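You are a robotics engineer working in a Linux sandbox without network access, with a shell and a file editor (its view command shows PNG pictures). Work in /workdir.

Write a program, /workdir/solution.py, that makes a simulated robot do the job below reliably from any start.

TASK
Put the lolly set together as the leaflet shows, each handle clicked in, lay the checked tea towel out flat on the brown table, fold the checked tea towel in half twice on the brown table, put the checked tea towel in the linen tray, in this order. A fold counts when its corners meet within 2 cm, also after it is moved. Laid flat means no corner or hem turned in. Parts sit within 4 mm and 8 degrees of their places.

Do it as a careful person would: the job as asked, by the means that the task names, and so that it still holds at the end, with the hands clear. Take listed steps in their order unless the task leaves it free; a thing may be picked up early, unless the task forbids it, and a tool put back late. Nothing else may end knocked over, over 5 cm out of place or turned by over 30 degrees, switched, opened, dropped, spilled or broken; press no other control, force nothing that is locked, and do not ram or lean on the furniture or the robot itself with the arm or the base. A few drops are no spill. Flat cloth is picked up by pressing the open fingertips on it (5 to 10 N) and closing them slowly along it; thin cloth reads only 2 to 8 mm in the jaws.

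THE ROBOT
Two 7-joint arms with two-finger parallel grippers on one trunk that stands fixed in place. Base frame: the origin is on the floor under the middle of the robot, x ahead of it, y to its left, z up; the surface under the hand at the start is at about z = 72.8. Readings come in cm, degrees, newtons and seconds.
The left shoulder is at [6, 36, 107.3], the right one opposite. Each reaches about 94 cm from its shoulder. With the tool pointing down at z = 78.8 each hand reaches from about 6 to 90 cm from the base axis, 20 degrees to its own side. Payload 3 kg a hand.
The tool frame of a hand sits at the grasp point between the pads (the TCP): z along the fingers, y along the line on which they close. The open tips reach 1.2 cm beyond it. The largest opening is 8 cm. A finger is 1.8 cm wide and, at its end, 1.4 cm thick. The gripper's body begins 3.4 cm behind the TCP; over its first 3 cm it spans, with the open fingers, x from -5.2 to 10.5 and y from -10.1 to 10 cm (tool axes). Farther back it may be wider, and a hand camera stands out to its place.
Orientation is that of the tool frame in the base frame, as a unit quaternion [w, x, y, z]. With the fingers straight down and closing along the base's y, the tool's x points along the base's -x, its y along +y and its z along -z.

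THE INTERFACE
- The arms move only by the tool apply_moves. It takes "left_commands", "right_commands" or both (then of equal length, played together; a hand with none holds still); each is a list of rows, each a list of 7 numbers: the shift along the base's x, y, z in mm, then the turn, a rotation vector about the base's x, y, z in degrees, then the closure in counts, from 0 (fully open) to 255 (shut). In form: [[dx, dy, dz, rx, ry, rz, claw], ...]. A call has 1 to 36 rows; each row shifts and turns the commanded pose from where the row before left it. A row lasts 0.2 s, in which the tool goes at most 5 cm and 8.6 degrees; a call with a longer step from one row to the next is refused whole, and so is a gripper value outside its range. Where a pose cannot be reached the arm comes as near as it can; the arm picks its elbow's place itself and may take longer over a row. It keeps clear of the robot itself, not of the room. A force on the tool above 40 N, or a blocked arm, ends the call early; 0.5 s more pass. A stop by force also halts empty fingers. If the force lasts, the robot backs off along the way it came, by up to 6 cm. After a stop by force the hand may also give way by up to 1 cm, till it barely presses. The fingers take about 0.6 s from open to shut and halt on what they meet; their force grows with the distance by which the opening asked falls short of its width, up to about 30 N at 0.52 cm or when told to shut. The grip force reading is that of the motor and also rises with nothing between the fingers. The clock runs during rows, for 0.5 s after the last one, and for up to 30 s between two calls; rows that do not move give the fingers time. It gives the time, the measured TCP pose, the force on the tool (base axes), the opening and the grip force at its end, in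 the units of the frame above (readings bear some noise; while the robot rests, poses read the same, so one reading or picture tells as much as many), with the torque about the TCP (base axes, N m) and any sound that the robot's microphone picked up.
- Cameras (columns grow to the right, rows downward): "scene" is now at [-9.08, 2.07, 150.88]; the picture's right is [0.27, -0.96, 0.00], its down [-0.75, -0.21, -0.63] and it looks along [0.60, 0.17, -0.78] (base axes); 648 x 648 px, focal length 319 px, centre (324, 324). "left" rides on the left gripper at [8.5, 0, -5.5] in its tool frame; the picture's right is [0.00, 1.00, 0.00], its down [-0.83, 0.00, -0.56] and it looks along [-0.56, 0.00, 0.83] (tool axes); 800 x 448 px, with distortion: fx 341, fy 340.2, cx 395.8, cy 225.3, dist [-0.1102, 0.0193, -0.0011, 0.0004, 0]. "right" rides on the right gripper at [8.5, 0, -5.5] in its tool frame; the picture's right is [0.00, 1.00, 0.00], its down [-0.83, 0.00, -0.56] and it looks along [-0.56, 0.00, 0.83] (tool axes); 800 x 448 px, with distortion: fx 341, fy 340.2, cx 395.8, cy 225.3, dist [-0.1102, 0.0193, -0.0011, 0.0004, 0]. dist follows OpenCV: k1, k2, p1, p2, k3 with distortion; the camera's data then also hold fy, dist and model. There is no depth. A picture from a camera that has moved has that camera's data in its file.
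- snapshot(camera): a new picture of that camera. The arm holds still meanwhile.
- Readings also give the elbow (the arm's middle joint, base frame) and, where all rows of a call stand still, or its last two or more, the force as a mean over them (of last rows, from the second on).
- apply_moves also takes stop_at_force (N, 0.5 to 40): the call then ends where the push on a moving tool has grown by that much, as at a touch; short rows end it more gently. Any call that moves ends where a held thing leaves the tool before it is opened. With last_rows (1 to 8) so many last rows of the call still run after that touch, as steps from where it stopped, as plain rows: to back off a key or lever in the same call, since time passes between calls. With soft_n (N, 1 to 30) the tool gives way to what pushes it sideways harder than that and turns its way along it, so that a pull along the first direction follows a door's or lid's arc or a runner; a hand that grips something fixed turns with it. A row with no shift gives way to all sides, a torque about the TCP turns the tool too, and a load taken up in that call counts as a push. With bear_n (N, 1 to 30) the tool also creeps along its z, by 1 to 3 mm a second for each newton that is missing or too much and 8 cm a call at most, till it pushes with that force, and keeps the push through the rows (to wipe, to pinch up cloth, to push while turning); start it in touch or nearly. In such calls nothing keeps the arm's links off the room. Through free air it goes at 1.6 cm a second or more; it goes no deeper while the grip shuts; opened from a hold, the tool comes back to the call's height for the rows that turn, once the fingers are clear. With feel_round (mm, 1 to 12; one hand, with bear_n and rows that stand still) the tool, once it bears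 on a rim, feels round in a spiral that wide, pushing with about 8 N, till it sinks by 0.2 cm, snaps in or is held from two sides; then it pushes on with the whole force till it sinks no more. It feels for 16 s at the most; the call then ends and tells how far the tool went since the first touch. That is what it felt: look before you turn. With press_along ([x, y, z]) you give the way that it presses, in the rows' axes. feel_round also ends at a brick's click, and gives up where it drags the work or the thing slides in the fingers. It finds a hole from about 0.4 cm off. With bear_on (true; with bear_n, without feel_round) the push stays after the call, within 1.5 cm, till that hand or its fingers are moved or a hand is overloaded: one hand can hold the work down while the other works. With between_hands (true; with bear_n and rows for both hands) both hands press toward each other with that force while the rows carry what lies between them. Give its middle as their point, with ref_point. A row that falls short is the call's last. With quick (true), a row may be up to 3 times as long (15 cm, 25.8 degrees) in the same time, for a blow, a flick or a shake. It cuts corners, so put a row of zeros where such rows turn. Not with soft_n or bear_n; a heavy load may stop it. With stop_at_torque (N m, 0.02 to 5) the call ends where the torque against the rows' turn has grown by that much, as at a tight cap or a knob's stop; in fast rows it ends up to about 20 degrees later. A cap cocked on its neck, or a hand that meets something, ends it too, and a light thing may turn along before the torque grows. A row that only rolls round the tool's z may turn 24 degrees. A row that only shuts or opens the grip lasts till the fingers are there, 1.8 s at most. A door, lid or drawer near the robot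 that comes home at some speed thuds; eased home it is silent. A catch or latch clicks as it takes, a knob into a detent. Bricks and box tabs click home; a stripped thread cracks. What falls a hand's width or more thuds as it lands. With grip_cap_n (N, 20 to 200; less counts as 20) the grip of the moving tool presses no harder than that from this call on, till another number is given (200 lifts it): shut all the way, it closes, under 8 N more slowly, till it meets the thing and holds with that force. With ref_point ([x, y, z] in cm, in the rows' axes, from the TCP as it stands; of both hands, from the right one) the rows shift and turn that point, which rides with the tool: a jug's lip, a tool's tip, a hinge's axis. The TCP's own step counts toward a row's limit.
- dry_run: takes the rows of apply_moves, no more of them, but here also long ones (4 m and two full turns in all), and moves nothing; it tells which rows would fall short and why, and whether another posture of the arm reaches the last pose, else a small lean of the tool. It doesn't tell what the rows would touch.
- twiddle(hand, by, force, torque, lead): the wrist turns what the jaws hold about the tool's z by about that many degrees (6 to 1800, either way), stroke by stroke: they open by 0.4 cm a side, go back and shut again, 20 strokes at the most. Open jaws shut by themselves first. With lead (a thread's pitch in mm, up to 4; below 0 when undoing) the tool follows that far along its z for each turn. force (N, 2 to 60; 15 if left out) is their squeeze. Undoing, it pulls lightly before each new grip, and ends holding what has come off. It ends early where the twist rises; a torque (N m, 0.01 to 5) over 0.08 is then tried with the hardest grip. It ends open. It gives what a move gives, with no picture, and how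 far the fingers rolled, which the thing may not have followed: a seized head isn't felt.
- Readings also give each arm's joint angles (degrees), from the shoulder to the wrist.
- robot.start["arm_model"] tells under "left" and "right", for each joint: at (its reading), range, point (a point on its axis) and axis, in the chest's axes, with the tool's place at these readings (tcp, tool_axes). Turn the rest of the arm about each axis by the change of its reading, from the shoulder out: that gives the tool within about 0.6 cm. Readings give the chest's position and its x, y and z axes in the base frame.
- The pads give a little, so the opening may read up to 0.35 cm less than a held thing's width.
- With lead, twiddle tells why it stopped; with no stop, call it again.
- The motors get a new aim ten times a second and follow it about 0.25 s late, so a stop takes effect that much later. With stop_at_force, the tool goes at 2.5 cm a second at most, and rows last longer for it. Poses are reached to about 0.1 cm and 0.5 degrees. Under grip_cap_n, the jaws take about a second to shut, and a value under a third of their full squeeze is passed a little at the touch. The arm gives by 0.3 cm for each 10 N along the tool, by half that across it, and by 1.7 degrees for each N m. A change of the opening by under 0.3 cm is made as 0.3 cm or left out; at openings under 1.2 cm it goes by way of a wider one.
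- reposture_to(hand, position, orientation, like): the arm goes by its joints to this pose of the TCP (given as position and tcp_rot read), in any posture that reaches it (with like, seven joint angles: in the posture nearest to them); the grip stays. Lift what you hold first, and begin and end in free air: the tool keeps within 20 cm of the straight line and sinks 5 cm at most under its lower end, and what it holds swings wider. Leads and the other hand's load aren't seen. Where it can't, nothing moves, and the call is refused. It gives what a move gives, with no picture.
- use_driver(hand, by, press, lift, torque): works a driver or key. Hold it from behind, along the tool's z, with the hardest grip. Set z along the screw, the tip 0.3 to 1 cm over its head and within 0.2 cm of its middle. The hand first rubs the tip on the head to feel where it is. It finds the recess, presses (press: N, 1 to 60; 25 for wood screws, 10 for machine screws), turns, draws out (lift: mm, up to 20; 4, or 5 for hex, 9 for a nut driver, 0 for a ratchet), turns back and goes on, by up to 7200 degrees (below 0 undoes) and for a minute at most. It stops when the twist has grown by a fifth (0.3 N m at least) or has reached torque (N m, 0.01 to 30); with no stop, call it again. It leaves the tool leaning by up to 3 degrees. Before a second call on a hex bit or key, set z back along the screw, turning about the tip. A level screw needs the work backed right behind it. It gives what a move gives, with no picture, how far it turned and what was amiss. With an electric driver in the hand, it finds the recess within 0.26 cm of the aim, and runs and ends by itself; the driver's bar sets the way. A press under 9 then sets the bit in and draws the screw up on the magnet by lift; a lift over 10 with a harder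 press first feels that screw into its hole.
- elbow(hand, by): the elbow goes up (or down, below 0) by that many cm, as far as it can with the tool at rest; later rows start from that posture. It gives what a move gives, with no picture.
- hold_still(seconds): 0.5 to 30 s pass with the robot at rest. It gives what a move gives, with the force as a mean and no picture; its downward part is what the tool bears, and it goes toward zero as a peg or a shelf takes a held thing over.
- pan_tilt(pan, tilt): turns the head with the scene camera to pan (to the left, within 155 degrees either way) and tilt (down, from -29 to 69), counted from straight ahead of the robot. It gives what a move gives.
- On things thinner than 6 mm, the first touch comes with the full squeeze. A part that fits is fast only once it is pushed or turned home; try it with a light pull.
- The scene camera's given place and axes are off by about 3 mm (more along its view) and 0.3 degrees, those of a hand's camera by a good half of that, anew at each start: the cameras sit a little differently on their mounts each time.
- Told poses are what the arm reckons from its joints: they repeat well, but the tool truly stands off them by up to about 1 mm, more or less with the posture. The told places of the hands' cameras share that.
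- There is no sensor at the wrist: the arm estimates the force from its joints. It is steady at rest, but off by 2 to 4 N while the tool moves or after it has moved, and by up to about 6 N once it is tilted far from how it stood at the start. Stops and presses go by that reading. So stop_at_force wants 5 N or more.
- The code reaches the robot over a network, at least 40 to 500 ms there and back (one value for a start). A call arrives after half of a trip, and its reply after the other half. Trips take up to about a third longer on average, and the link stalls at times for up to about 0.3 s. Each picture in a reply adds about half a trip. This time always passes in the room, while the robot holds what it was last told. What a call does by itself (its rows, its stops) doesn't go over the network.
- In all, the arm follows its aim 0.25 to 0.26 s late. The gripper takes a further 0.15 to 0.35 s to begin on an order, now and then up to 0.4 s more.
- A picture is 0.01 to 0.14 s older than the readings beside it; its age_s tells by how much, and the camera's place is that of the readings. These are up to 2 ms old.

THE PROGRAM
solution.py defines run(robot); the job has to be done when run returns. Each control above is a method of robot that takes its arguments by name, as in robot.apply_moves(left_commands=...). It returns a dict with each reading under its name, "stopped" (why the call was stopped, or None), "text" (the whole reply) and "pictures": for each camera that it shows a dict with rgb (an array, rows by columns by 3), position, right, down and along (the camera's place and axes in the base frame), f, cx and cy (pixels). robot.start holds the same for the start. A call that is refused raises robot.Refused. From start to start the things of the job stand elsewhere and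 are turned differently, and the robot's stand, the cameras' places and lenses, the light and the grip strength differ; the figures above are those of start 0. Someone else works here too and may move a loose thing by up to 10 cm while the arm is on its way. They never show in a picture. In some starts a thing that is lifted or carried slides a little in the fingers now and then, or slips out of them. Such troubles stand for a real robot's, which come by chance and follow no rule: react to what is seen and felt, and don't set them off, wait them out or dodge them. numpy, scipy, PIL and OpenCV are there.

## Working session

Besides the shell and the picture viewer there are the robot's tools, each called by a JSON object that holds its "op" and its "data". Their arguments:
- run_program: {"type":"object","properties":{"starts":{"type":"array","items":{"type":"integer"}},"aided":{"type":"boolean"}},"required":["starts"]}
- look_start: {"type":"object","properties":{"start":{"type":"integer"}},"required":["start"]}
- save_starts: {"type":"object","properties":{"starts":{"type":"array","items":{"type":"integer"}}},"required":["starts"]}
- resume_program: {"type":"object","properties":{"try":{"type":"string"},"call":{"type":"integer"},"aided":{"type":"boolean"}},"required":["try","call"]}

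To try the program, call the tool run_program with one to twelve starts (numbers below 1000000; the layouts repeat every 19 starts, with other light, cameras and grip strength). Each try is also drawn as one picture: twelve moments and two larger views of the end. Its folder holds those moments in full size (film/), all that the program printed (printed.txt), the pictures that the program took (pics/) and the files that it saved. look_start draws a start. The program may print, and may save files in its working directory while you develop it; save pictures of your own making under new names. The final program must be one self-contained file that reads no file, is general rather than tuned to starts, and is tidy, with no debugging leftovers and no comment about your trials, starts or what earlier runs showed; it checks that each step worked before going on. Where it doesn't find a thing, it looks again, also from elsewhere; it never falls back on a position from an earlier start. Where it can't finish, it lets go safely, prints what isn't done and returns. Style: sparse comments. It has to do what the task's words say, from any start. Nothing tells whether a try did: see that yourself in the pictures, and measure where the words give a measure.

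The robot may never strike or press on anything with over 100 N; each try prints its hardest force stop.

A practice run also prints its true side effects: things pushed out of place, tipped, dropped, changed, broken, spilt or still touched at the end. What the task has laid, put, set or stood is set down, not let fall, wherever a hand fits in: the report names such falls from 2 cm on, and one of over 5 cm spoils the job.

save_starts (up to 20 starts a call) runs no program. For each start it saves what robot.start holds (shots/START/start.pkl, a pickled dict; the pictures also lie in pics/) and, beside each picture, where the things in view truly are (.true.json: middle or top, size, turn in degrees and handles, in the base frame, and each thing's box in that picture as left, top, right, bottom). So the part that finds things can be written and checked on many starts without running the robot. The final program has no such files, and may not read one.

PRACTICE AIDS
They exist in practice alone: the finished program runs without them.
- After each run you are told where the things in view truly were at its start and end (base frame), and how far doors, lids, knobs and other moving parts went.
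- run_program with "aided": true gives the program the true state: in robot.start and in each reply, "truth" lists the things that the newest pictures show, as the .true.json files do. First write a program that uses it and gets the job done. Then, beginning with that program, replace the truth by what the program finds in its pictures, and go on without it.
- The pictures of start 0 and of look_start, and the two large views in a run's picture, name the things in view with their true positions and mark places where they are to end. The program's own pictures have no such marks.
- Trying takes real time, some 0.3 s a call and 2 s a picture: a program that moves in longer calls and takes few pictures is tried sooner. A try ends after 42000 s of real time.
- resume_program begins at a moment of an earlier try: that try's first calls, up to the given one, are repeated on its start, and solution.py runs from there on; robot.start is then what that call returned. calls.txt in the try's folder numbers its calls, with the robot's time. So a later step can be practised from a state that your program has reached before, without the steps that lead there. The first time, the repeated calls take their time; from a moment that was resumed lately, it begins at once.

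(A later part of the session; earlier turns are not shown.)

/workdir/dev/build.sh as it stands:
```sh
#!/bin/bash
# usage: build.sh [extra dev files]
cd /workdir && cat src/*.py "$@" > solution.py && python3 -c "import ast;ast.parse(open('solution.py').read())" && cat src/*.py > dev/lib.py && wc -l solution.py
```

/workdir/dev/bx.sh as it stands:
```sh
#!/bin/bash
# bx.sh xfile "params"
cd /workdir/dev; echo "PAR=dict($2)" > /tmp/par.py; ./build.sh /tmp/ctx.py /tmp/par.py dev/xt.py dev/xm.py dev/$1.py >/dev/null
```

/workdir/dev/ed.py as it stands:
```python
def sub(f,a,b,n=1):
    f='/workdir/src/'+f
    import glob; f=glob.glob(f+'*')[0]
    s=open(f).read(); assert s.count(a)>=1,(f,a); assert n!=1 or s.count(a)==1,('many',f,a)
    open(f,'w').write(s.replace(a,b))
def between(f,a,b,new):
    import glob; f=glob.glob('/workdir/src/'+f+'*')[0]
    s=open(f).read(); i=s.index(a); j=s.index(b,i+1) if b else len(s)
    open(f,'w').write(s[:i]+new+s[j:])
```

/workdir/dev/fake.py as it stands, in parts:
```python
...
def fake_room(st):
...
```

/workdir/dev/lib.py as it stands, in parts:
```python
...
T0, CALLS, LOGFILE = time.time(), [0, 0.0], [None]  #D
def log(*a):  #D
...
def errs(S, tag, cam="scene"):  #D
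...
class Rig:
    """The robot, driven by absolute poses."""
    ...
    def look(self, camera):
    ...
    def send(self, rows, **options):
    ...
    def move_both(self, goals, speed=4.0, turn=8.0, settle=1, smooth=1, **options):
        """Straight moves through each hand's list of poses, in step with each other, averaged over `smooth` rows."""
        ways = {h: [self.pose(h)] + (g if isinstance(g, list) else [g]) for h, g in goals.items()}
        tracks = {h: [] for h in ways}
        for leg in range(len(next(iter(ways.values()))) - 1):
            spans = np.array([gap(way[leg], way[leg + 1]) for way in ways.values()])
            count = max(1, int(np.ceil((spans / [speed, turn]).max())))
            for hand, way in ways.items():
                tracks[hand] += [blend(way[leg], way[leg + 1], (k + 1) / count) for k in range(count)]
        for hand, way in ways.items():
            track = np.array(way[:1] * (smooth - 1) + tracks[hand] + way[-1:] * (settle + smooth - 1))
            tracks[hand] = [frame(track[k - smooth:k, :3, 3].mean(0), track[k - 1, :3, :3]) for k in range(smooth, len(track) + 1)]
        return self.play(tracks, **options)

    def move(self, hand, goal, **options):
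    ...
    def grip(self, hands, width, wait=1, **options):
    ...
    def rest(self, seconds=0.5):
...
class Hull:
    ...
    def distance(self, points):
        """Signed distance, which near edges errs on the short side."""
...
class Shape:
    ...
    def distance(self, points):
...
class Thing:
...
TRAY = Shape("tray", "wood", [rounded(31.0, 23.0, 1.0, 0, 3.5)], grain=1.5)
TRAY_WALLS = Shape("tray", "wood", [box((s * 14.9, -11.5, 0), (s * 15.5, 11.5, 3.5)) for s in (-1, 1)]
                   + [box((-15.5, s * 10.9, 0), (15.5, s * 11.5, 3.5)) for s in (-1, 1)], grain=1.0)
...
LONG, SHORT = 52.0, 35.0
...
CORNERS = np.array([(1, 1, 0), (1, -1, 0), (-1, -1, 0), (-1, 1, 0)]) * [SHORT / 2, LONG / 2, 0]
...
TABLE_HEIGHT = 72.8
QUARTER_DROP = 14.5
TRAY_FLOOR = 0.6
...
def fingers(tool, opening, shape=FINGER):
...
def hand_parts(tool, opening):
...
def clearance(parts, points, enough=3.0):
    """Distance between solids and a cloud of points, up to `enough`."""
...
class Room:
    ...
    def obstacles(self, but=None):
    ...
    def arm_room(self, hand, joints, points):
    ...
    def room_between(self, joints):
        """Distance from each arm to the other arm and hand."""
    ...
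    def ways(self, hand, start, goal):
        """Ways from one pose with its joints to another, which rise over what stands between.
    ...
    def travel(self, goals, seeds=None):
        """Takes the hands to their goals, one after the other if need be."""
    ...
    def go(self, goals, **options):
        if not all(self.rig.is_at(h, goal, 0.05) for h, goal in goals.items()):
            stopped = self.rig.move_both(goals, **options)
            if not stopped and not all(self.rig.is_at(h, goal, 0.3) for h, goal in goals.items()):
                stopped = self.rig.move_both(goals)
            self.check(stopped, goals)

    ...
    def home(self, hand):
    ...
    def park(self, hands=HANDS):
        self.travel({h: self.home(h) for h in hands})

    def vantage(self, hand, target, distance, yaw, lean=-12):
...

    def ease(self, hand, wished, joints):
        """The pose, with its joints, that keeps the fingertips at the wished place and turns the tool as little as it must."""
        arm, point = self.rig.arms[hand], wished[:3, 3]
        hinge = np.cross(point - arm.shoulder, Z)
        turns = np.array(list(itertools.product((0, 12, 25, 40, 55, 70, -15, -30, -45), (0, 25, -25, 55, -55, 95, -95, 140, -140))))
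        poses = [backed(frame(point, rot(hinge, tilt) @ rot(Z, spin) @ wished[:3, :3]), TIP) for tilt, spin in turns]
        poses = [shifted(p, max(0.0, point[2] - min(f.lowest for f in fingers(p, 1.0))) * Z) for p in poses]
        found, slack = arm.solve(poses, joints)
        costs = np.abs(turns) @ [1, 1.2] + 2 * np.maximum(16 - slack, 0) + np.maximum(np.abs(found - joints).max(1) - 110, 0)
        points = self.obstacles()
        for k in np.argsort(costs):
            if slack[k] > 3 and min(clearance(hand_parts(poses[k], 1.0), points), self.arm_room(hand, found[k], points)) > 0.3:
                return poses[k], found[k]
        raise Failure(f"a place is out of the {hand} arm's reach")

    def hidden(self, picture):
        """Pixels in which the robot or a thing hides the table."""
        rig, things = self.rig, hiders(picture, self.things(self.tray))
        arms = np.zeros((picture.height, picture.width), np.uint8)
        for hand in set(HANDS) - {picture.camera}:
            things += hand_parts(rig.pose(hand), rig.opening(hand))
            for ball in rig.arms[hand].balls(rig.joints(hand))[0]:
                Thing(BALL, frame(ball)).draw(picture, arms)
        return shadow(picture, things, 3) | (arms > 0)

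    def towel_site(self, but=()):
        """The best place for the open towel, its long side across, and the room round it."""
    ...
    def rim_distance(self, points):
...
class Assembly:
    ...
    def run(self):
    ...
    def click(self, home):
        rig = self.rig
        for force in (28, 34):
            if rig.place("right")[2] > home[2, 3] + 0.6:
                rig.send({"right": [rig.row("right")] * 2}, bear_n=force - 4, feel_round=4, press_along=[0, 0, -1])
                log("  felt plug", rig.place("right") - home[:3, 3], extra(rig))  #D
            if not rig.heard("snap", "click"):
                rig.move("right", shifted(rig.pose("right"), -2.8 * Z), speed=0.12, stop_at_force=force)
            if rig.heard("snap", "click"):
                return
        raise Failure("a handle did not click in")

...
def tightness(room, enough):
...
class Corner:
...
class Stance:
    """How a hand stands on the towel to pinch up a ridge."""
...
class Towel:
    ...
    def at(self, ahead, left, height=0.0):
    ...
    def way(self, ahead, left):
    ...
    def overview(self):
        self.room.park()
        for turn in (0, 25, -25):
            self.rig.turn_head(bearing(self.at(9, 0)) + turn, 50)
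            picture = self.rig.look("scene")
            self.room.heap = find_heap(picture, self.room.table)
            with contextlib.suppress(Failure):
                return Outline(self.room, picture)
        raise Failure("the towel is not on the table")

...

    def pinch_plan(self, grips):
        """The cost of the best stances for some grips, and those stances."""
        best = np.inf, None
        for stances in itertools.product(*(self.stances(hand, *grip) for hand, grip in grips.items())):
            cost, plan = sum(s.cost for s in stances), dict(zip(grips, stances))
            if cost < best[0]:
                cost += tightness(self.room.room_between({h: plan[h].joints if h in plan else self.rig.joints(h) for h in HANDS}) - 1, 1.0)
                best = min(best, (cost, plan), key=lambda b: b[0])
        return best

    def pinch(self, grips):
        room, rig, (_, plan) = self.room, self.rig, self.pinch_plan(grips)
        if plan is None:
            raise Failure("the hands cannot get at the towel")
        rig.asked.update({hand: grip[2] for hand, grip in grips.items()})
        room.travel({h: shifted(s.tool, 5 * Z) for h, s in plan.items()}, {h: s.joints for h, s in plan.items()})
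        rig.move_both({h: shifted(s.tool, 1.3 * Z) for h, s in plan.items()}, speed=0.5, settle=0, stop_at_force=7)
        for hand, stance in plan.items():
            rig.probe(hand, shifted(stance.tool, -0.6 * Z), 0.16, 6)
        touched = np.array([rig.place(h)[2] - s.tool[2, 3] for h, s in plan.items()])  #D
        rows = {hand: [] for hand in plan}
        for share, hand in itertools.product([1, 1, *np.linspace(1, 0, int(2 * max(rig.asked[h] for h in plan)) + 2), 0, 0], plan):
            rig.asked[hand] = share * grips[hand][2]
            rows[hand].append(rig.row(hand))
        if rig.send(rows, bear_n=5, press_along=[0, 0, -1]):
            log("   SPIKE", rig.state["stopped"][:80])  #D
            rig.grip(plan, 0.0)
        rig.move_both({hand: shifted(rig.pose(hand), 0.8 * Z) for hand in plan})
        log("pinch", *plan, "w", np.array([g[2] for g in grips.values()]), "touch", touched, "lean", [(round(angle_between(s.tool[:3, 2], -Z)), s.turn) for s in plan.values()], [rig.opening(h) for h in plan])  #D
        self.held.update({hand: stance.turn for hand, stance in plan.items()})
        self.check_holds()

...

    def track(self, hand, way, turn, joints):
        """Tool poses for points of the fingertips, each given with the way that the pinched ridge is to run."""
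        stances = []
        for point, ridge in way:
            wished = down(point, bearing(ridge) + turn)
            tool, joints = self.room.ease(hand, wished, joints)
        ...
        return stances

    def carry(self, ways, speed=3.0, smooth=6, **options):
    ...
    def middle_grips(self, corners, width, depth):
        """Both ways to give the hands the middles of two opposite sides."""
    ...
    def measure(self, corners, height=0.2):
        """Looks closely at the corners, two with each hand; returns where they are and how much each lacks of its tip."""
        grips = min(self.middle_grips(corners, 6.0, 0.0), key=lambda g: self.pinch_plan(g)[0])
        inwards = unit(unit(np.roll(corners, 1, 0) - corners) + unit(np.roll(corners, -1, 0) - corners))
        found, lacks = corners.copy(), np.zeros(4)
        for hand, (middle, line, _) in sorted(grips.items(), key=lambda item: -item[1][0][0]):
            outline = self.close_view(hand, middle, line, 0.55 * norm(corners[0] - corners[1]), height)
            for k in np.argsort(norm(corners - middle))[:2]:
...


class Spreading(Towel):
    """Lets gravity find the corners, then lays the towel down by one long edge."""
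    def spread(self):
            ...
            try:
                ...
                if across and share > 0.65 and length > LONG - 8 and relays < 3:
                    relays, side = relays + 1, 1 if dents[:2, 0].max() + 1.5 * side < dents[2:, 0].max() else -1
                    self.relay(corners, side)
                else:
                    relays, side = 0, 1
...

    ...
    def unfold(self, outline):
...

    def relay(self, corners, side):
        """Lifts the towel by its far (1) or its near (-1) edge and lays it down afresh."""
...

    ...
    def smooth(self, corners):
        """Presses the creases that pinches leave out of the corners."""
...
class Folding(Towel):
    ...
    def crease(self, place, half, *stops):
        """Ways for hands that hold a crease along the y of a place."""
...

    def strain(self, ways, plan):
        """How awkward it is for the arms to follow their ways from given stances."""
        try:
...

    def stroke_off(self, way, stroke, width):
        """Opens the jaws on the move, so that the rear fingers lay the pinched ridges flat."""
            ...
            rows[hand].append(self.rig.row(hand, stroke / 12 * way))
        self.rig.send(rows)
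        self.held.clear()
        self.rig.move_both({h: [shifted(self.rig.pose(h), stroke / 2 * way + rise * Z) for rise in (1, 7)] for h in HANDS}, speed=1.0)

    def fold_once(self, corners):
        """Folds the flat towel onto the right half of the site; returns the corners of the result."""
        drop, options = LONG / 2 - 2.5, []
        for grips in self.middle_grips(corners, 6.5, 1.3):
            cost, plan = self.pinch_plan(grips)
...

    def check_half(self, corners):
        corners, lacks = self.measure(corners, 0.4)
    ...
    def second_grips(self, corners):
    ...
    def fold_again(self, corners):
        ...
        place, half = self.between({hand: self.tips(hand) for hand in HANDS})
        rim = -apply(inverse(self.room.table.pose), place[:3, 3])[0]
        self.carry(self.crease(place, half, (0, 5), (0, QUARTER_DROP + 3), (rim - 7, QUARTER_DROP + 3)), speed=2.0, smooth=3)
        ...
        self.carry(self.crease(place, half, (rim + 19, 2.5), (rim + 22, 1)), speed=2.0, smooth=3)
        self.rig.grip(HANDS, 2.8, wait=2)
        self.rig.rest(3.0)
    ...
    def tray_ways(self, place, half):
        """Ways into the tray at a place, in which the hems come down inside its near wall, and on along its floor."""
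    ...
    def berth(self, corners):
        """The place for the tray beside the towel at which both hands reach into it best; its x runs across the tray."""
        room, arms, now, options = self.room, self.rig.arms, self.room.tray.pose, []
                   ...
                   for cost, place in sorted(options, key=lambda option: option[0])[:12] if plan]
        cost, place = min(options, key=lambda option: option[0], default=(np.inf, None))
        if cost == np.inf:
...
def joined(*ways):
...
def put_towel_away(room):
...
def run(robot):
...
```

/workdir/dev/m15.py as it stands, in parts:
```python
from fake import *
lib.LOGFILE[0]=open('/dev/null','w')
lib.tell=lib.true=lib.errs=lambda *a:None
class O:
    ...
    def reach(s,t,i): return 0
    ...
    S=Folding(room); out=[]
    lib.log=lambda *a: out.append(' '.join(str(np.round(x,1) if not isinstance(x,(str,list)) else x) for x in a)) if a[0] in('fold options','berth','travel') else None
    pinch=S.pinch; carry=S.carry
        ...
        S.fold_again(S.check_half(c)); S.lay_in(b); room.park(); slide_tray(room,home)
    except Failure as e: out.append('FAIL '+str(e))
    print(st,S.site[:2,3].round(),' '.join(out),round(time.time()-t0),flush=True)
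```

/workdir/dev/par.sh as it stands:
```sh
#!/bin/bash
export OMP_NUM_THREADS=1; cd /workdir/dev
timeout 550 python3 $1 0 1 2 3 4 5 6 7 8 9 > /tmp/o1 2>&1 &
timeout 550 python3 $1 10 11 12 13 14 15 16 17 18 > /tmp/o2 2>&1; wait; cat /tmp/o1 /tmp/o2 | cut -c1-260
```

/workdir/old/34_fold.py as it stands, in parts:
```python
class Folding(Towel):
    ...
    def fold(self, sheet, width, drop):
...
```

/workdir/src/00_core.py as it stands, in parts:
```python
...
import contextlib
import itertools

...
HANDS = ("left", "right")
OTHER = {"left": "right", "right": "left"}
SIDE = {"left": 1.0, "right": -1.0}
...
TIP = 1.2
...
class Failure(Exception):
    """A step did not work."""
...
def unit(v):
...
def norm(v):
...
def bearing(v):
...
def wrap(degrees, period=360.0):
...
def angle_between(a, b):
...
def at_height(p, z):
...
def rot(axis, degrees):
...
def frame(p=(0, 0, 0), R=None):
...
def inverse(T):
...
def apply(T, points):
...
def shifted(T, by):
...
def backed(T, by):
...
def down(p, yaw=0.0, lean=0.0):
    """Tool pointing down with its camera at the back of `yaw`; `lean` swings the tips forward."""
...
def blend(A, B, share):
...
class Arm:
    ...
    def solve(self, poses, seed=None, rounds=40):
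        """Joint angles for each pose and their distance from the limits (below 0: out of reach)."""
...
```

```bash
cd /workdir/dev; cat > e.py <<'E'
from ed import *
sub('34','''    def strain(self, ways, plan):
''','''    def awkward(self, place, half, *aheads):
        """A rough cost of holding a crease ahead of a place: arms stretched, cramped or passing over the other hand."""
        tips, lacks = {h: apply(place, [(ahead, SIDE[h] * half, 0) for ahead in aheads]) for h in HANDS}, []
        for hand, arm in self.rig.arms.items():
            out, across = (tips[hand] - arm.shoulder) * [1, 1, 0], tips[OTHER[hand]] - tips[hand]
            aside = -SIDE[hand] * np.cross(unit(out), across)[:, 2]
            lacks += [(norm(out) - 76) / 8, (38 - norm(out)) / 10, ((out * across).sum(1) < 0) * (19 - aside) / 5]
        return (np.maximum(lacks, 0) ** 2).sum(0).max()

    def strain(self, ways, plan):
''')
between('34','    def fold_once','    def check_half','''    def at_rim(self, corners):
        """The place on the table's rim in front of the towel."""
        table = self.room.table.pose
        return table @ frame(apply(inverse(table), corners.mean(0)) * Y)

    def footprint(self, corners):
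        """Points round the room that the towel takes up before and after its second fold."""
        shapes = np.array([corners, apply(self.at_rim(corners), np.sign(CORNERS) * [11, LONG / 4, 0] + 14 * X)])
        return np.linspace(shapes, np.roll(shapes, 1, 1), 12).reshape(-1, 3)

    @functools.cached_property
    def berths(self):
        """Costs and places for the tray, best for both hands to reach into first; a place's x runs across the tray."""
        room, now, options = self.room, self.room.tray.pose, []
        points = room.obstacles(room.tray)
        points = points[points[:, 2] < room.z + 1]
        for ahead, left, turn in itertools.product(range(10, 32, 2), range(0, 50, 2), range(-20, 91, 10)):
            place = room.table.pose @ frame((ahead, left, 0), rot(Z, turn))
            pose = place @ frame(R=rot(Z, 90))
            overhang = max(1 - room.rim_distance(apply(pose, TRAY.corners)).min(), 0)
            if overhang < 5 and TRAY.hulls[0].distance(apply(inverse(pose), points)).min() > 4:
                away = abs(wrap(bearing(pose[:3, 0]) - bearing(now[:3, 0]), 180)) + norm(pose[:3, 3] - now[:3, 3])
                options.append((self.awkward(place, 11, -9, 7) + away / 200 + (overhang / 4) ** 2, place))
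        return [np.array(column) for column in zip(*sorted(options, key=lambda option: option[0]))]

    def berths_beside(self, corners):
        costs, places = self.berths
        local = (self.footprint(corners) - places[:, None, :3, 3]) @ places[:, :3, :2]
        clear = (np.abs(local) - [11.5, 15.5]).max(2).min(1) > 2.5
        return zip(costs[clear], places[clear])

    def half_places(self):
        """Places for the first crease, best first: both folds and the way into the tray have to be within reach."""
        room, options = self.room, []
        things, tray = (cKDTree(points[:, :2]) for points in (room.obstacles(room.tray), room.tray.skin))
        for ahead, left, turn in itertools.product((4, 8), range(-24, 20, 2), range(-90, 91, 15)):
            place = room.table.pose @ frame(left * Y, rot(Z, turn)) @ frame(-HALF.mean(0))
            place = shifted(place, (ahead - room.rim_distance(apply(place, HALF)).min()) * room.table.pose[:3, 0])
            corners = apply(place, HALF)
            free = min(things.query(self.footprint(corners)[:, :2])[0].min(), tray.query(self.footprint(corners)[:, :2])[0].min())
            if free > 2:
                second = min(self.awkward(frame(corners.mean(0), rot(Z, quarter) @ place[:3, :3]), 11, 0) for quarter in (90, -90))
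                berth = next(self.berths_beside(corners + 1.5 * self.way(0, 1)), [np.inf])[0]
                options.append((self.awkward(place, 16.5, -24, 0) + second + berth + tightness(free, 7.0), place))
        return sorted(options, key=lambda option: option[0])

    def lifting(self, start, top, half, height):
        shares = ((0, 0.25), (0.33, 0.65), (0.67, 0.9), (1, 1))
        return joined(*(self.crease(blend(start, top, across), half, (0, up * height)) for across, up in shares))

    def fold_once(self, corners):
        """Returns the corners of the folded towel, those of the crease first."""
        places, options = self.half_places()[:8], []
        for grips in self.middle_grips(corners, 6.5, 1.3):
            cost, plan = self.pinch_plan(grips)
            start, half = self.between({hand: grip[0] for hand, grip in grips.items()})
            for rank, place in places if plan else ():
                lift = self.lifting(start, place @ frame(-(1.15 * HALF_DROP + 4) * X), half, HALF_DROP + 4)
                lay = self.crease(place, half, (-17, HALF_DROP / 2 + 3.3), (-3, 2.5), (0, 1))
                options.append((cost + rank + self.strain(joined(lift, lay), plan), grips, lift, lay, place))
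        log("fold options", np.array([o[0] for o in options]), np.array([p[0] for p in places])[[0, -1]])  #D
        cost, *choice = min(options, key=lambda option: option[0], default=[np.inf])
        if cost == np.inf:
            raise Failure("the arms cannot fold the towel where it lies")
        grips, lift, lay, place = choice
        log("place", apply(inverse(self.site), place[:3, 3])[:2], round(bearing(place[:3, 0]) - bearing(self.site[:3, 0])))  #D
        self.pinch(grips)
        self.carry(lift, speed=2.0, smooth=3)
        self.rig.rest(2.0)
        errs(self, "up 1")  #D
        self.carry(lay, speed=2.0, smooth=3)
        self.stroke_off(place[:3, 0], 6.0, 6.0)
        return apply(place, HALF)

''')
between('34','''        rim = -apply(inverse(self.room.table.pose)''','''        self.rig.grip(HANDS, 2.8''','''        rim = self.at_rim(corners)
        self.carry(self.lifting(place, rim @ frame(-7 * X), half, QUARTER_DROP + 5), speed=2.0, smooth=3)
        self.rig.rest(2.0)
        errs(self, "up 2", "right"); self.rig.look("scene")  #D
        self.carry(self.crease(rim, half, (-7, 5)), speed=2.0, smooth=2)
        self.carry(self.crease(rim, half, (19, 2.5), (22, 1)), speed=2.0, smooth=3)
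''')
between('34','''        """The place for the tray beside''','''        cost, place = min(options''','''        plan = self.pinch_plan(self.second_grips(corners))[1]
        options = [(cost + self.strain(joined(*self.tray_ways(place, 11)), plan), place)
                   for cost, place in itertools.islice(self.berths_beside(corners), 8) if plan]
''')
sub('00','import itertools','import functools\nimport itertools')
sub('12','QUARTER_DROP = 14.5','HALF = np.sign(CORNERS) * [LONG / 4, SHORT / 2, 0] + (2.5 - LONG / 4) * X\nHALF_DROP, QUARTER_DROP = 23.5, 14.5')
E
python3 e.py; ./build.sh; sed -i "s/a\[0\] in('fold options','berth','travel')/a[0] in('place','berth')/" m15.py; ./par.sh m15.py
```

```text
2520 solution.py
0 [53. 20.] place [ 11.9 -11.1] -60 P[0, 0]0/0<3> . 12/0. berth 2.8 [-7. 30.] 0 P[0, 0]0/0<7> 30/0<3> 30/0<3> . <4> 15/0. 0/25. 21
1 [66.  0.] place [ 9.4 -3.2] 27 P[0, 0]12/24<4> . 0/12. berth 1.4 [-11.9  30.7] 3 P[0, 0]12/12<3> . . . . . . 19
2 [58.  1.] place [11.1  1.2] 30 P[0, 0]0/0<2> . . FAIL the right camera cannot be brought over the towel 14
3 [61. 12.] place [  9.6 -10.5] -39 P[0, 0]12/35<2> . . FAIL the left camera cannot be brought over the towel 14
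4 [60. -2.] place [3.5 4.8] 69 P[0, 0]0/0<4> <4> . FAIL there is no clear way for the arms 13
5 [55.  0.] place [3.2 5.3] 78 P[0, 0]0/0<9> . . FAIL there is no clear way for the arms 15
6 [55. 23.] FAIL the arms cannot fold the towel where it lies 10
7 [ 64. -13.] FAIL the arms cannot fold the towel where it lies 9
8 [57. -2.] place [11.5 -6.7] -27 P[0, 0]0/0<4> . . FAIL there is no clear way for the arms 13
9 [48. -5.] place [12.1 -3.2] -30 P[0, 0]0/0<6> . . FAIL there is no clear way for the arms 14
10 [55. 31.] FAIL the arms cannot fold the towel where it lies 9
11 [52. 12.] place [11.9 -7.1] -60 P[0, 0]0/0<5> . . berth 2.0 [-5. 36.] 10 P[0, 0]0/0<6> 30/0<1> 30/0<1> . <3> 15/0. 0/12. 20
12 [ 65. -12.] place [9.9 6.1] 60 P[0, 0]0/0<2> . 0/12. FAIL there is no clear way for the arms 11
13 [60. 12.] place [ 13.5 -10.4] -45 P[0, 0]12/35<2> . 12/0. FAIL there is no clear way for the arms 15
14 [ 62. -15.] place [9.4 8.1] 60 P[0, 0]0/0<2> . 0/12. FAIL there is no clear way for the arms 10
15 [67. -6.] FAIL the arms cannot fold the towel where it lies 9
16 [66.  2.] place [2.3 1.8] 66 P[0, 0]0/35<2> . 0/25. berth 1.2 [-8.5 29.7] 9 P[0, 0]0/0<7> . . . <4> <4> 0/12. 18
17 [59. 19.] FAIL the arms cannot fold the towel where it lies 8
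18 [ 62. -18.] FAIL the arms cannot fold the towel where it lies 8
```

```bash
cd /workdir/dev; grep -n "\.ease(" ../src/*.py; cat > e.py <<'E'
from ed import *
between('18','    def ease(','    def hidden(','')
between('32','    def pinch_plan(','    def pinch(','''    def together(self, choices):
        """The cost of the stances, one for each hand, that go together best, and those stances."""
        best = np.inf, None
        for stances in itertools.product(*choices.values()):
            cost, plan = sum(s.cost for s in stances), dict(zip(choices, stances))
            if cost < best[0]:
                cost += tightness(self.room.room_between({h: plan[h].joints if h in plan else self.rig.joints(h) for h in HANDS}), 4.0)
                best = min(best, (cost, plan), key=lambda b: b[0])
        return best

    def pinch_plan(self, grips):
        return self.together({hand: self.stances(hand, *grip) for hand, grip in grips.items()})

''')
between('32','    def track(','        stopped = self.rig.move_both(goals','''    def holds(self, hand, point, ridge, last):
        """Stances that bring the fingertips to a point, those first in which the tool leans and turns least."""
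        room, arm, wished = self.room, self.rig.arms[hand], down(point, bearing(ridge) + last.turn)
        hinge = np.cross(point - arm.shoulder, Z)
        turns = np.array(list(itertools.product((0, 12, 25, 40, 55, 70, -15, -30, -45), (0, 25, -25, 55, -55, 95, -95, 140, -140))))
        tools = [backed(frame(point, rot(hinge, tilt) @ rot(Z, spin) @ wished[:3, :3]), TIP) for tilt, spin in turns]
        tools = [shifted(t, max(0.0, point[2] - min(f.lowest for f in fingers(t, 1.0))) * Z) for t in tools]
        joints, slack = arm.solve(tools, last.joints)
        costs = np.abs(turns) @ [1, 1.2] + 2 * np.maximum(16 - slack, 0) + np.maximum(np.abs(joints - last.joints).max(1) - 110, 0)
        points = room.obstacles()
        for k in np.argsort(costs):
            parts = hand_parts(tools[k], 1.0)
            if slack[k] > 3 and min(clearance(parts, points), room.arm_room(hand, joints[k], points), parts[-1].lowest - room.z) > 0.3:
                yield Stance(costs[k] / 40, tools[k], joints[k], last.turn)

    def track(self, ways, plan):
        """Costs and stances along ways, whose stops are points for the fingertips with the way that the pinched ridge is to run."""
        for stops in zip(*ways.values()):
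            cost, plan = self.together({h: itertools.islice(self.holds(h, *stop, plan[h]), 9) for h, stop in zip(ways, stops)})
            if plan is None:
                raise Failure("the arms cannot take the towel where it should go")
            yield cost, plan

    def carry(self, ways, speed=3.0, smooth=6, **options):
        track = list(self.track(ways, {h: Stance(0, self.rig.pose(h), self.rig.joints(h), self.held[h]) for h in ways}))
        goals = {hand: [plan[hand].tool for _, plan in track] for hand in ways}
''')
between('34','''        try:
            tracks =''','    def stroke_off','''        try:
            return np.mean([cost for cost, _ in self.track(ways, plan)])
        except Failure:
            return np.inf

''')
sub('32','''        found, lacks = corners.copy(), np.zeros(4)
''','''        found, lacks = corners.copy(), np.zeros(4)
''')
sub('32','''        for hand, (middle, line, _) in sorted(grips.items(), key=lambda item: -item[1][0][0]):
''','''        for hand, (middle, line, _) in grips.items():
            self.room.park([OTHER[hand]])
''')
E
python3 e.py; ./build.sh; sed -i "s/a\[0\] in('place','berth')/a[0] in('place','berth') or a[0]=='fold options' and min(a[1],default=9e9)>1e9/" m15.py; ./par.sh m15.py
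```

```text
../src/32_towel.py:111:            tool, joints = self.room.ease(hand, wished, joints)
2522 solution.py
0 [53. 20.] place [ 11.9 -11.1] -60 P[0, 0]0/0<3> . 12/0. berth 2.7 [-7. 30.] 0 P[0, 0]0/0<7> 30/0<3> 30/0<3> . <4> 15/0. 0/25. 23
1 [66.  0.] place [ 9.4 -3.2] 27 P[0, 0]12/24<4> . 0/12. berth 1.1 [-11.9  30.7] 3 P[0, 0]12/12<3> . . . . . . 25
2 [58.  1.] place [11.1  1.2] 30 P[0, 0]0/0<3> . . FAIL there is no clear way for the arms 16
3 [61. 12.] place [  9.6 -10.5] -39 P[0, 0]0/12<3> . . FAIL there is no clear way for the arms 16
4 [60. -2.] place [3.5 4.8] 69 P[0, 0]0/0<4> <4> . FAIL there is no clear way for the arms 14
5 [55.  0.] place [3.3 3.3] 78 P[0, 0]0/0<9> <4> . berth 0.5 [-7.  28.7] 3 P[0, 0]0/0<8> 0/15<3> 0/15<3> . . . . 25
6 [55. 23.] place [  2.3 -23.3] -78 P[0, 0]0/0<2> 0/12. 12/0. berth 1.1 [-6.4 21.4] 13 P[0, 0]0/0<8> 15/0<4> 15/0<4> . <4> 15/0. 0/12. 21
7 [ 64. -13.] place [4.5 8.9] 72 P[0, 0]12/0<3> 12/0<3> 0/12. FAIL there is no clear way for the arms 12
8 [57. -2.] place [11.5 -6.7] -27 P[0, 0]0/0<4> . . FAIL there is no clear way for the arms 14
9 [48. -5.] place [ 9.9 -5.1] -60 P[0, 0]0/0<6> . 12/0. berth 0.7 [-1. 42.] 0 P[0, 0]0/0<7> FAIL the arms cannot take the towel where it should go 22
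10 [55. 31.] place [  6.  -21.1] -75 P[0, 0]0/12<5> 0/12<3> . berth 3.5 [-9. 21.] 0 P[0, 0]0/0<9> 30/0<3> 30/0<3> . 0/12. 15/0. 0/40. 20
11 [52. 12.] place [11.9 -7.1] -60 P[0, 0]0/0<5> . . berth 1.5 [-5. 36.] 10 P[0, 0]0/0<6> 15/0. 30/12<3> . 15/0. 15/0. 0/12. 23
12 [ 65. -12.] place [6.  5.1] 75 P[0, 0]12/0<5> 12/0<2> 0/12. FAIL there is no clear way for the arms 11
13 [60. 12.] place [ 13.5 -10.4] -45 P[0, 0]0/12<4> . 12/0. FAIL there is no clear way for the arms 16
14 [ 62. -15.] place [9.4 8.1] 60 P[0, 0]12/0<5> . 0/12. FAIL there is no clear way for the arms 11
15 [67. -6.] place [2.2 1.9] 69 P[0, 0]12/12<3> 12/0. 0/12. FAIL there is no clear way for the arms 11
16 [66.  2.] place [-3.1  3. ] 81 P[0, 0]12/24<3> 12/0<3> 0/12. FAIL there is no clear way for the arms 15
17 [59. 19.] place [ 10.3 -14. ] -48 P[0, 0]0/12<5> . 25/0. berth 2.3 [-10.5  28.6] 3 P[0, 0]0/0<4> 15/0. 15/0. . . 15/0. 0/25. 19
18 [ 62. -18.] place [7.9 9.7] 57 P[0, 0]24/0<6> . . FAIL there is no clear way for the arms 10
```

```bash
cd /workdir/dev; cat > e.py <<'E'
from ed import *
sub('32','''        grips = min(self.middle_grips(corners, 6.0, 0.0)''','''        self.room.park()
        grips = min(self.middle_grips(corners, 6.0, 0.0)''')
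sub('34','rim @ frame(-7 * X), half, QUARTER_DROP + 5)','rim @ frame(2 * X), half, QUARTER_DROP + 4)')
sub('34','''        self.carry(self.crease(rim, half, (-7, 5)), speed=2.0, smooth=2)
        self.carry(self.crease(rim, half, (19, 2.5), (22, 1)), speed=2.0, smooth=3)
''','''        self.carry(self.crease(rim, half, (21, 3), (26, 1)), speed=3.0, smooth=2)
''')
sub('34','[11, LONG / 4, 0] + 14 * X','[12, LONG / 4, 0] + 15 * X')
E
python3 e.py; ./build.sh; ./par.sh m15.py
```

```text
2522 solution.py
0 [53. 20.] place [ 11.9 -11.1] -60 P[0, 0]0/0<3> . 12/0. berth 2.7 [-7. 30.] 0 P[0, 0]0/0<7> 15/0. . <4> 15/0. 0/25. 22
1 [66.  0.] place [ 9.4 -3.2] 27 P[0, 0]12/24<4> . 0/12. berth 1.1 [-11.9  30.7] 3 P[0, 0]12/12<3> . . . . . 24
2 [58.  1.] place [11.1  1.2] 30 P[0, 0]0/0<3> . . FAIL there is no clear way for the arms 16
3 [61. 12.] place [  9.6 -10.5] -39 P[0, 0]0/12<3> . . FAIL there is no clear way for the arms 16
4 [60. -2.] place [3.5 4.8] 69 P[0, 0]0/0<4> <4> . FAIL there is no clear way for the arms 14
5 [55.  0.] place [3.3 3.3] 78 P[0, 0]0/0<9> <4> . berth 0.5 [-7.  28.7] 3 P[0, 0]0/0<8> 0/15. . . . . 23
6 [55. 23.] place [  2.3 -23.3] -78 P[0, 0]0/0<2> 0/12. 12/0. berth 1.1 [-6.4 21.4] 13 P[0, 0]0/0<8> 15/0. . <4> 15/0. 0/12. 20
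7 [ 64. -13.] place [4.5 8.9] 72 P[0, 0]12/0<3> 12/0<3> 0/12. FAIL there is no clear way for the arms 12
8 [57. -2.] place [11.5 -6.7] -27 P[0, 0]0/0<4> . . FAIL there is no clear way for the arms 14
9 [48. -5.] place [ 9.9 -5.1] -60 P[0, 0]0/0<6> . 12/0. berth 0.7 [-1. 42.] 0 P[0, 0]0/0<7> 0/15. . . 15/0. . 23
10 [55. 31.] place [  6.  -21.1] -75 P[0, 0]0/12<5> 0/12<3> . berth 3.5 [-9. 21.] 0 P[0, 0]0/0<9> 15/0. . 0/12. 15/0. 0/40. 19
11 [52. 12.] place [11.9 -7.1] -60 P[0, 0]0/0<5> . . berth 1.5 [-5. 36.] 10 P[0, 0]0/0<6> 15/0. . 15/0. 15/0. 0/12. 22
12 [ 65. -12.] place [6.  5.1] 75 P[0, 0]12/0<5> 12/0<2> 0/12. FAIL there is no clear way for the arms 12
13 [60. 12.] place [ 13.5 -10.4] -45 P[0, 0]0/12<4> . 12/0. FAIL there is no clear way for the arms 15
14 [ 62. -15.] place [9.4 8.1] 60 P[0, 0]12/0<5> . 0/12. FAIL there is no clear way for the arms 12
15 [67. -6.] place [2.2 1.9] 69 P[0, 0]12/12<3> 12/0. 0/12. FAIL there is no clear way for the arms 12
16 [66.  2.] place [-3.1  3. ] 81 P[0, 0]12/24<3> 12/0<3> 0/12. FAIL there is no clear way for the arms 14
17 [59. 19.] place [ 10.3 -14. ] -48 P[0, 0]0/12<5> . 25/0. berth 2.3 [-10.5  28.6] 3 P[0, 0]0/0<4> . . . 15/0. 0/25. 18
18 [ 62. -18.] place [7.9 9.7] 57 P[0, 0]24/0<6> . . FAIL there is no clear way for the arms 10
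```

```bash
cd /workdir/dev; sed -i "s/    except Failure as e: out.append('FAIL '+str(e))/    except Failure as e:\n        import traceback; out.append('FAIL '+str(e)[:20]+str([f.name for f in traceback.extract_tb(e.__traceback__)][1:])+str([rig.place(h).round() for h in HANDS])+str(lib.LAST))/; s/^    lib.log=lambda \*a: out/    lib.log=lambda *a: setattr(lib,'LAST',a) or out/" m15.py; export OMP_NUM_THREADS=1; (python3 m15.py 2 3 4 13 & python3 m15.py 7 8 18 16; wait) | sed 's/.*FAIL//'
```

```text
 there is no clear wa['check_half', 'measure', 'park', 'travel'][array([57.,  8., 82.]), array([87., -6., 82.])]('place', array([4.46, 8.92]), 72) 12
 there is no clear wa['check_half', 'measure', 'park', 'travel'][array([66., 20., 82.]), array([83., -8., 82.])]('place', array([11.1 ,  1.25]), 30) 15
 there is no clear wa['check_half', 'measure', 'park', 'travel'][array([81.,  1., 81.]), array([ 65., -27.,  81.])]('place', array([11.47, -6.66]), -27) 15
 there is no clear wa['check_half', 'measure', 'park', 'travel'][array([85., 12., 81.]), array([ 67., -15.,  81.])]('place', array([  9.64, -10.47]), -39) 16
 there is no clear wa['check_half', 'measure', 'park', 'travel'][array([63.,  6., 82.]), array([ 87., -15.,  82.])]('place', array([7.92, 9.69]), 57) 11
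 there is no clear wa['check_half', 'measure', 'park', 'travel'][array([52., 15., 81.]), array([81.,  0., 81.])]('place', array([3.51, 4.8 ]), 69) 15
 there is no clear wa['check_half', 'measure', 'park', 'travel'][array([49., 15., 81.]), array([81.,  7., 82.])]('place', array([-3.07,  3.02]), 81) 15
 there is no clear wa['check_half', 'measure', 'park', 'travel'][array([89., 12., 83.]), array([ 69., -14.,  82.])]('place', array([ 13.49, -10.42]), -45) 15
```

```bash
cd /workdir/dev; cat > e.py <<'E'
from ed import *
sub('18','''        self.travel({h: self.home(h) for h in hands})
''','''        rig = self.rig
        for _ in range(4):
            with contextlib.suppress(Failure):
                return self.travel({h: self.home(h) for h in hands})
            log("PARK escape")  #D
            rig.move_both({h: [shifted(rig.pose(h), 4 * Z + out * unit(self.home(h)[:3, 3] - rig.place(h))) for out in (0, 7)]
                           for h in hands}, speed=1.5)
        raise Failure("the arms do not get clear")
''')
sub('34','''        self.rig.send(rows)
        self.held.clear()
        self.rig.move_both({h: [shifted(self.rig.pose(h), stroke / 2 * way + rise * Z) for rise in (1, 7)] for h in HANDS}, speed=1.0)
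''','''        self.rig.send(rows)
        place, half = self.between({hand: self.tips(hand) for hand in HANDS})
        height = self.tips("left")[2] - self.room.z
        try:
            self.carry(self.crease(place, half, (stroke / 2, height + 1), (stroke / 2, height + 7)), speed=1.0, smooth=1)
        finally:
            self.held.clear()
''')
E
python3 e.py; ./build.sh; sed -i "s/'place','berth'/'berth','PARK escape'/" m15.py; ./par.sh m15.py; cat > m14.py <<'E'
from fake import *
lib.LOGFILE[0]=open('/dev/null','w')
lib.tell=lib.true=lib.errs=lambda *a:None
class O:
    def __init__(s,*a): s.points=np.array([at_height(rig.place(h),room.z)-28*S.way(0,SIDE[h]) for h in S.held])
    def corner_like(s,tip,inward,w): return Corner(tip,inward,90)
    def corners(s,*a): return [Corner(S.at(0,5),S.way(0,-1),90)]
    def span(s,c,d): return c.tip+d*c.inward,5
    def square(s,t,i): return t
    def reach(s,t,i): return 0
    def weave(s,*a): return bearing(S.way(1,0))+(st%2-.5)*60
lib.Outline=O
def pr(s,h,g,*a): s.move(h,g); return False
Rig.probe=pr
for st in map(int,sys.argv[1:]):
    room=fake_room(st); room.loose=[]; rig=room.rig; rig.robot.floor={h:.2 for h in HANDS}
    if room.towel_site()[1]<2: room.stand=None
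    room.tray=Thing(TRAY_WALLS,room.tray.pose)
    S=Spreading(room); out=[]; carry=S.carry; pinch=S.pinch
    lib.log=lambda *a: out.append(a[0]) if a[0]=='PARK escape' else 0
    L=iter([40,60]); S.hanging_length=lambda h:next(L)
    def c2(*a,**k):
        carry(*a,**k); d=max(angle_between(rig.pose(h)[:3,2],-Z) for h in S.held); out.append(f'{d:.0f}' if d>1 else '.')
    def p2(g):
        pinch(g); h,=g; out.append(f'{h[0]}{S.held[h]}/{angle_between(rig.pose(h)[:3,2],-Z):.0f}')
    S.carry=c2; S.pinch=p2
    def tr(name,f):
        out.append('|'+name)
        try: f()
        except Failure as e:
            import traceback; out.append('FAIL '+str(e)[:25]+str([f.name for f in traceback.extract_tb(e.__traceback__)][2:])); S.held.clear()
        room.park()
    c=apply(S.site,CORNERS)
    tr('u',lambda:S.unfold(O())); tr('n',lambda:S.relay(c,-1)); tr('f',lambda:S.relay(c,1)); tr('s',lambda:S.smooth(c))
    print(st,' '.join(out).replace('. ','.'),flush=True)
E
./par.sh m14.py
```

```text
2533 solution.py
0 [53. 20.] P[0, 0]0/0<3> . 12/0. 25/0. berth 2.7 [-7. 30.] 0 P[0, 0]0/0<7> 15/0. . <4> 15/0. 0/25. 0/25. 23
1 [66.  0.] P[0, 0]12/24<4> . 0/12. 0/25. berth 1.1 [-11.9  30.7] 3 P[0, 0]12/12<3> . . . . . . 24
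2 [58.  1.] P[0, 0]0/0<3> . . 0/12. berth 0.6 [-10.  36.] 0 P[0, 0]0/0<3> . . . . . . 23
3 [61. 12.] P[0, 0]0/12<3> . . 12/0. berth 1.3 [-12.   32.9] 14 P[0, 0]0/0<4> . . 0/12. 0/12. 0/12. 0/12. 23
4 [60. -2.] P[0, 0]0/0<4> <4> . FAIL the arms cannot take['fold_once', 'stroke_off', 'c2', 'carry', 'track'][array([51., 12., 74.]), array([79., -2., 74.])]('berth', np.float64(1.3136525556446308), array([-12.01,  32.93]), 14) 13
5 [55.  0.] P[0, 0]0/0<9> <4> . . berth 0.5 [-7.  28.7] 3 P[0, 0]0/0<8> 0/15. . . . . . 23
6 [55. 23.] P[0, 0]0/0<2> 0/12. 12/0. 12/0. berth 1.1 [-6.4 21.4] 13 P[0, 0]0/0<8> 15/0. . <4> 15/0. 0/12. 0/12. 18
7 [ 64. -13.] P[0, 0]12/0<3> 12/0<3> 0/12. 0/25. berth 0.5 [ 0.7 33. ] 23 P[0, 0]0/0<9> . . <4> <3> . . 18
8 [57. -2.] P[0, 0]0/0<4> . . 12/0. berth 0.7 [-10.   37.5] 3 P[0, 0]0/12<5> . . . . . . 20
9 [48. -5.] P[0, 0]0/0<6> . 12/0. 40/0. berth 0.7 [-1. 42.] 0 P[0, 0]0/0<7> 0/15. . . 15/0. . . 21
10 [55. 31.] P[0, 0]0/12<5> 0/12<3> . 12/0. berth 3.5 [-9. 21.] 0 P[0, 0]0/0<9> 15/0. . 0/12. 15/0. 0/40. 0/25. 20
11 [52. 12.] P[0, 0]0/0<5> . . 25/0. berth 1.5 [-5. 36.] 10 P[0, 0]0/0<6> 15/0. . 15/0. 15/0. 0/12. 0/12. 23
12 [ 65. -12.] P[0, 0]12/0<5> 12/0<2> 0/12. 0/25. berth 0.4 [-7. 31.] 0 P[0, 0]0/0<9> . . . . . . 19
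13 [60. 12.] P[0, 0]0/12<4> . 12/0. 25/0. berth 2.0 [-9.5 31. ] 0 P[0, 0]0/0<4> . . . . 0/12. 0/12. 23
14 [ 62. -15.] P[0, 0]12/0<5> . 0/12. 0/25. FAIL there is no place fo['berth'][array([ 42.,  50., 121.]), array([ 60., -23.,  83.])]('berth', np.float64(2.014050429162245), array([-9.5, 31. ]), 0) 11
15 [67. -6.] P[0, 0]12/12<3> 12/0. 0/12. 0/25. berth 0.4 [-6.  28.8] 16 P[0, 0]0/0<8> . . . <4> . . 19
16 [66.  2.] P[0, 0]12/24<3> 12/0<3> 0/12. 0/25. berth 0.6 [-9.1 25.7] 9 P[0, 0]0/0<9> . . . . . . 21
17 [59. 19.] P[0, 0]0/12<5> . 25/0. 40/0. berth 2.3 [-10.5  28.6] 3 P[0, 0]0/0<4> . . . 15/0. 0/25. 0/12. 17
18 [ 62. -18.] P[0, 0]24/0<6> . . FAIL the arms cannot take['fold_once', 'stroke_off', 'c2', 'carry', 'track'][array([61.,  4., 75.]), array([ 85., -17.,  75.])]('berth', np.float64(2.3160992602160118), array([-10.52,  28.59]), 3) 8
0 |u l0/0 25 .r0/0 .40 .l0/0 ..15 l180/0 ...30 .|n l0/35 r0/0 12 12 15 |f l0/0 FAIL the right hand gets no ho['relay', 'take_corner'] |s
1 |u l0/0 40 .r0/0 .55 .l0/0 12 ..r180/0 ....12 |n l0/0 r0/0 25 25 .|f l0/12 r0/24 ....12 |s
2 |u l0/0 40 .r0/0 .40 .l0/0 ...l180/0 ...15 .|n l0/12 r0/0 ...|f l0/0 r0/35 ...15 .|s
3 |u l0/0 40 .r0/0 .40 .l0/0 ..15 r180/0 ...30 .|n l0/12 r0/0 12 12 .|f l0/0 r0/24 ...30 .|s
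4 |u l0/0 40 .r0/0 .40 .l0/0 ..15 l180/0 ...15 25 |n l0/0 r0/12 .12 .|f l0/0 FAIL the right hand gets no ho['relay', 'take_corner'] |s
5 |u l0/0 25 .r0/0 .40 .l0/0 ..15 r0/0 ...15 .|n l0/0 r0/24 ...|f l0/0 r0/0 ...15 .|s
6 |u l0/0 25 .r0/0 .55 .l0/0 12 .30 l180/0 ...30 12 |n l180/12 r0/0 25 25 .PARK escape |f l0/0 r0/24 ...30 12 |s
7 |u l0/0 55 .r0/0 .40 .l0/0 12 12 .r180/0 ...15 12 |n l0/0 r0/0 25 25 .|f l0/24 r0/12 ...15 12 |s
8 |u l0/0 25 .r0/0 .40 .l0/0 ..15 l180/0 ...15 12 |n l0/12 r0/12 ...|f l0/12 r0/35 ...15 12 |s
9 |u l0/0 25 .r0/0 .25 .l0/0 ..30 r180/0 ...30 .|n l0/24 r0/35 ..30 |f l0/0 r0/12 ...30 .|s
10 |u l0/0 12 .r0/12 .55 .l0/0 25 12 15 l180/0 ...30 25 |n l0/35 r0/0 40 40 15 |f l180/0 FAIL the right hand gets no ho['relay', 'take_corner'] |s
11 |u l0/0 25 .r0/0 .40 .l0/0 ..30 r180/0 ...30 25 |n l0/35 r0/0 .12 30 |f l0/0 FAIL the right hand gets no ho['relay', 'take_corner'] |s
12 |u l0/0 55 .r0/0 .55 .l0/0 25 12 .l180/0 ...15 25 |n l0/0 r0/12 25 40 .|f l0/35 r0/12 ...15 25 |s
13 |u l0/0 40 .r0/0 .40 .l0/0 ...r180/0 ...15 12 |n l0/12 r0/0 12 12 .|f l0/0 r0/24 ...15 12 |s
14 |u l0/0 55 .r0/0 .40 .l0/0 12 12 .l180/0 ...15 12 |n l0/0 r0/12 25 25 .|f l0/24 r0/24 ...15 12 |s
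15 |u l0/0 55 .r0/0 .55 .l0/0 12 12 .r180/0 ...15 12 |n l0/12 r0/0 25 25 .|f l0/24 r0/35 ...15 12 |s
16 |u l0/0 40 .r0/0 .55 .l0/0 12 ..l180/0 ....12 |n l0/0 r0/0 12 25 .|f FAIL the left hand gets no hol['relay', 'take_corner'] |s
17 |u l0/0 25 .r0/0 .55 .l0/0 12 .15 r180/0 ...30 12 |n l0/0 r0/0 25 25 .|f l0/0 r0/24 ...30 25 |s
18 |u l0/0 55 .r0/0 .40 .l0/0 12 12 .l180/0 ...15 25 |n l0/24 r0/12 25 25 .|f l0/24 r0/35 ...15 25 |s
```

```bash
cd /workdir/dev; cat > e.py <<'E'
from ed import *
sub('34','''        return sorted(options, key=lambda option: option[0])

    def lifting''','''        options = ((cost + self.pinch_plan(self.second_grips(apply(place, HALF)))[0], place)
                   for cost, place in sorted(options, key=lambda option: option[0]))
        return list(itertools.islice((option for option in options if option[0] < np.inf), 10))

    def lifting''')
sub('34','self.half_places()[:8]','self.half_places()')
sub('34','self.strain(joined(lift, lay), plan)','self.strain(joined(lift, lay, self.crease(place, half, (6.5, 2))), plan)')
sub('32','''                    relays, side = relays + 1, 1 if dents[:2, 0].max() + 1.5 * side < dents[2:, 0].max() else -1
                    self.relay(corners, side)
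''','''                    costs = {s: dents[::s, 0][:2].max() + 1.5 * (s == side) + self.edge_cost(corners, s) for s in (1, -1)}
                    relays, side = relays + 1, min(costs, key=costs.get)
                    self.relay(corners, side)
''')
sub('32','''    def relay(self''','''    def edge_cost(self, corners, side):
        inwards = {hand: self.way(-side, -SIDE[hand]) for hand in HANDS}
        return max(self.pinch_plan({h: (corner + 2.5 * inwards[h], inwards[h], 6.5)})[0] for h, corner in zip(HANDS, corners[::side]))

    def relay(self''')
E
python3 e.py; ./build.sh; export OMP_NUM_THREADS=1; (python3 m15.py 4 14 & python3 m15.py 18; wait)
cat > x20.py <<'E'
def experiment(room,rig):
    put_towel_away(room)
E
python3 ctx.py 030_start{1,5,10,11,12,13,14,15} 029_start{4,8} >/dev/null; sed -i 's# dev/xm.py##' bx.sh; ./bx.sh x20 ""
```

```text
2540 solution.py
18 [ 62. -18.] P[0, 0]24/0<6> 12/0<3> 0/12. 0/12. berth 0.5 [ 0.4 37. ] 23 P[0, 0]0/0<9> . . <4> <3> . . 24
Traceback (most recent call last):
  File "/workdir/dev/m15.py", line 31, in <module>
    c=S.check_half(S.fold_once(c)); b=S.berth(c); room.park(); slide_tray(room,b@frame(R=rot(Z,90)))
                   ~~~~~~~~~~~^^^
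  File "/workdir/dev/lib.py", line 2384, in fold_once
    self.stroke_off(place[:3, 0], 6.0, 6.0)
    ~~~~~~~~~~~~~~~^^^^^^^^^^^^^^^^^^^^^^^^
  File "/workdir/dev/lib.py", line 2307, in stroke_off
    self.carry(self.crease(place, half, (stroke / 2, height + 1), (stroke / 2, height + 7)), speed=1.0, smooth=1)
    ~~~~~~~~~~^^^^^^^^^^^^^^^^^^^^^^^^^^^^^^^^^^^^^^^^^^^^^^^^^^^^^^^^^^^^^^^^^^^^^^^^^^^^^^^^^^^^^^^^^^^^^^^^^^^
  File "/workdir/dev/m15.py", line 27, in c2
    carry(*a,**k); out.append((ln() if ln()!='0/0' else '')+(f'<{rb():.0f}>' if rb()<4 else '.'))
    ~~~~~^^^^^^^^
  File "/workdir/dev/lib.py", line 2038, in carry
    track = list(self.track(ways, {h: Stance(0, self.rig.pose(h), self.rig.joints(h), self.held[h]) for h in ways}))
  File "/workdir/dev/lib.py", line 2034, in track
    raise Failure("the arms cannot take the towel where it should go")
lib.Failure: the arms cannot take the towel where it should go

During handling of the above exception, another exception occurred:

Traceback (most recent call last):
  File "/workdir/dev/m15.py", line 34, in <module>
    import traceback; out.append('FAIL '+str(e)[:20]+str([f.name for f in traceback.extract_tb(e.__traceback__)][1:])+str([rig.place(h).round() for h in HANDS])+str(lib.LAST))
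                                                                                                                                                                     ^^^^^^^^
AttributeError: module 'lib' has no attribute 'LAST'
```

{"op": "resume_program", "data": {"try": "056_start13", "call": 463, "aided": true}}

```text
start 13: the program ran to its end; ended at 2600 s after 627 calls; force stops 2, the hardest at 50 N; side effects: none; picture: runs/071_start13/film.png
truly, at the start (base frame, cm): lolly stand middle [63.2, -24.7, 75.1], turned -84.0 degrees; filling funnel middle [46.2, -9.8, 75.7], turned -95.0 degrees; lolly mould middle [55.9, -9.8, 76.6], turned -90.0 degrees; lolly mould middle [51.9, -18.6, 76.6], turned -96.0 degrees; lolly mould middle [50.9, -37.4, 76.6], turned -78.0 degrees; lolly handle middle [54.1, 0.1, 74.6], turned 65.0 degrees; lolly handle middle [62.6, -42.0, 74.6], turned 114.0 degrees; lolly handle middle [68.7, -7.9, 74.6], turned 146.0 degrees; checked tea towel middle [65.1, 17.1, 75.1], its own corners [[56.9, 12.7, 73.1], [64.3, 4.2, 74.3], [75.3, 28.1, 73.1], [60.7, 28.8, 73.2]], 25% lying open; brown table top [74.2, 15.3, 73.0], turned -84.0 degrees; tray top [60.6, 60.0, 73.6], turned -95.0 degrees; drying block middle [75.0, -23.3, 74.5], turned -84.0 degrees; lolly set leaflet middle [95.6, -16.6, 86.2], turned -72.0 degrees
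truly, at the end (base frame, cm): lolly stand middle [62.9, -34.7, 75.1], turned -84.0 degrees; lolly mould middle [62.0, -40.4, 77.4], turned -84.0 degrees; lolly mould middle [60.6, -29.2, 77.4], turned -84.0 degrees; lolly handle middle [62.0, -40.4, 80.3], turned 96.0 degrees; checked tea towel middle [60.5, 12.0, 73.2], its own corners [[76.4, 38.7, 73.6], [41.4, 35.4, 73.2], [44.6, -14.1, 73.7], [74.1, -9.3, 73.9]], 97% lying open; brown table top [74.2, 15.3, 73.0], turned -84.0 degrees; drying block middle [74.9, -23.9, 74.5], turned -84.0 degrees; linen tray middle [60.6, 60.0, 74.7], turned -95.0 degrees
EXC Failure('the towel does not come to lie flat')
```

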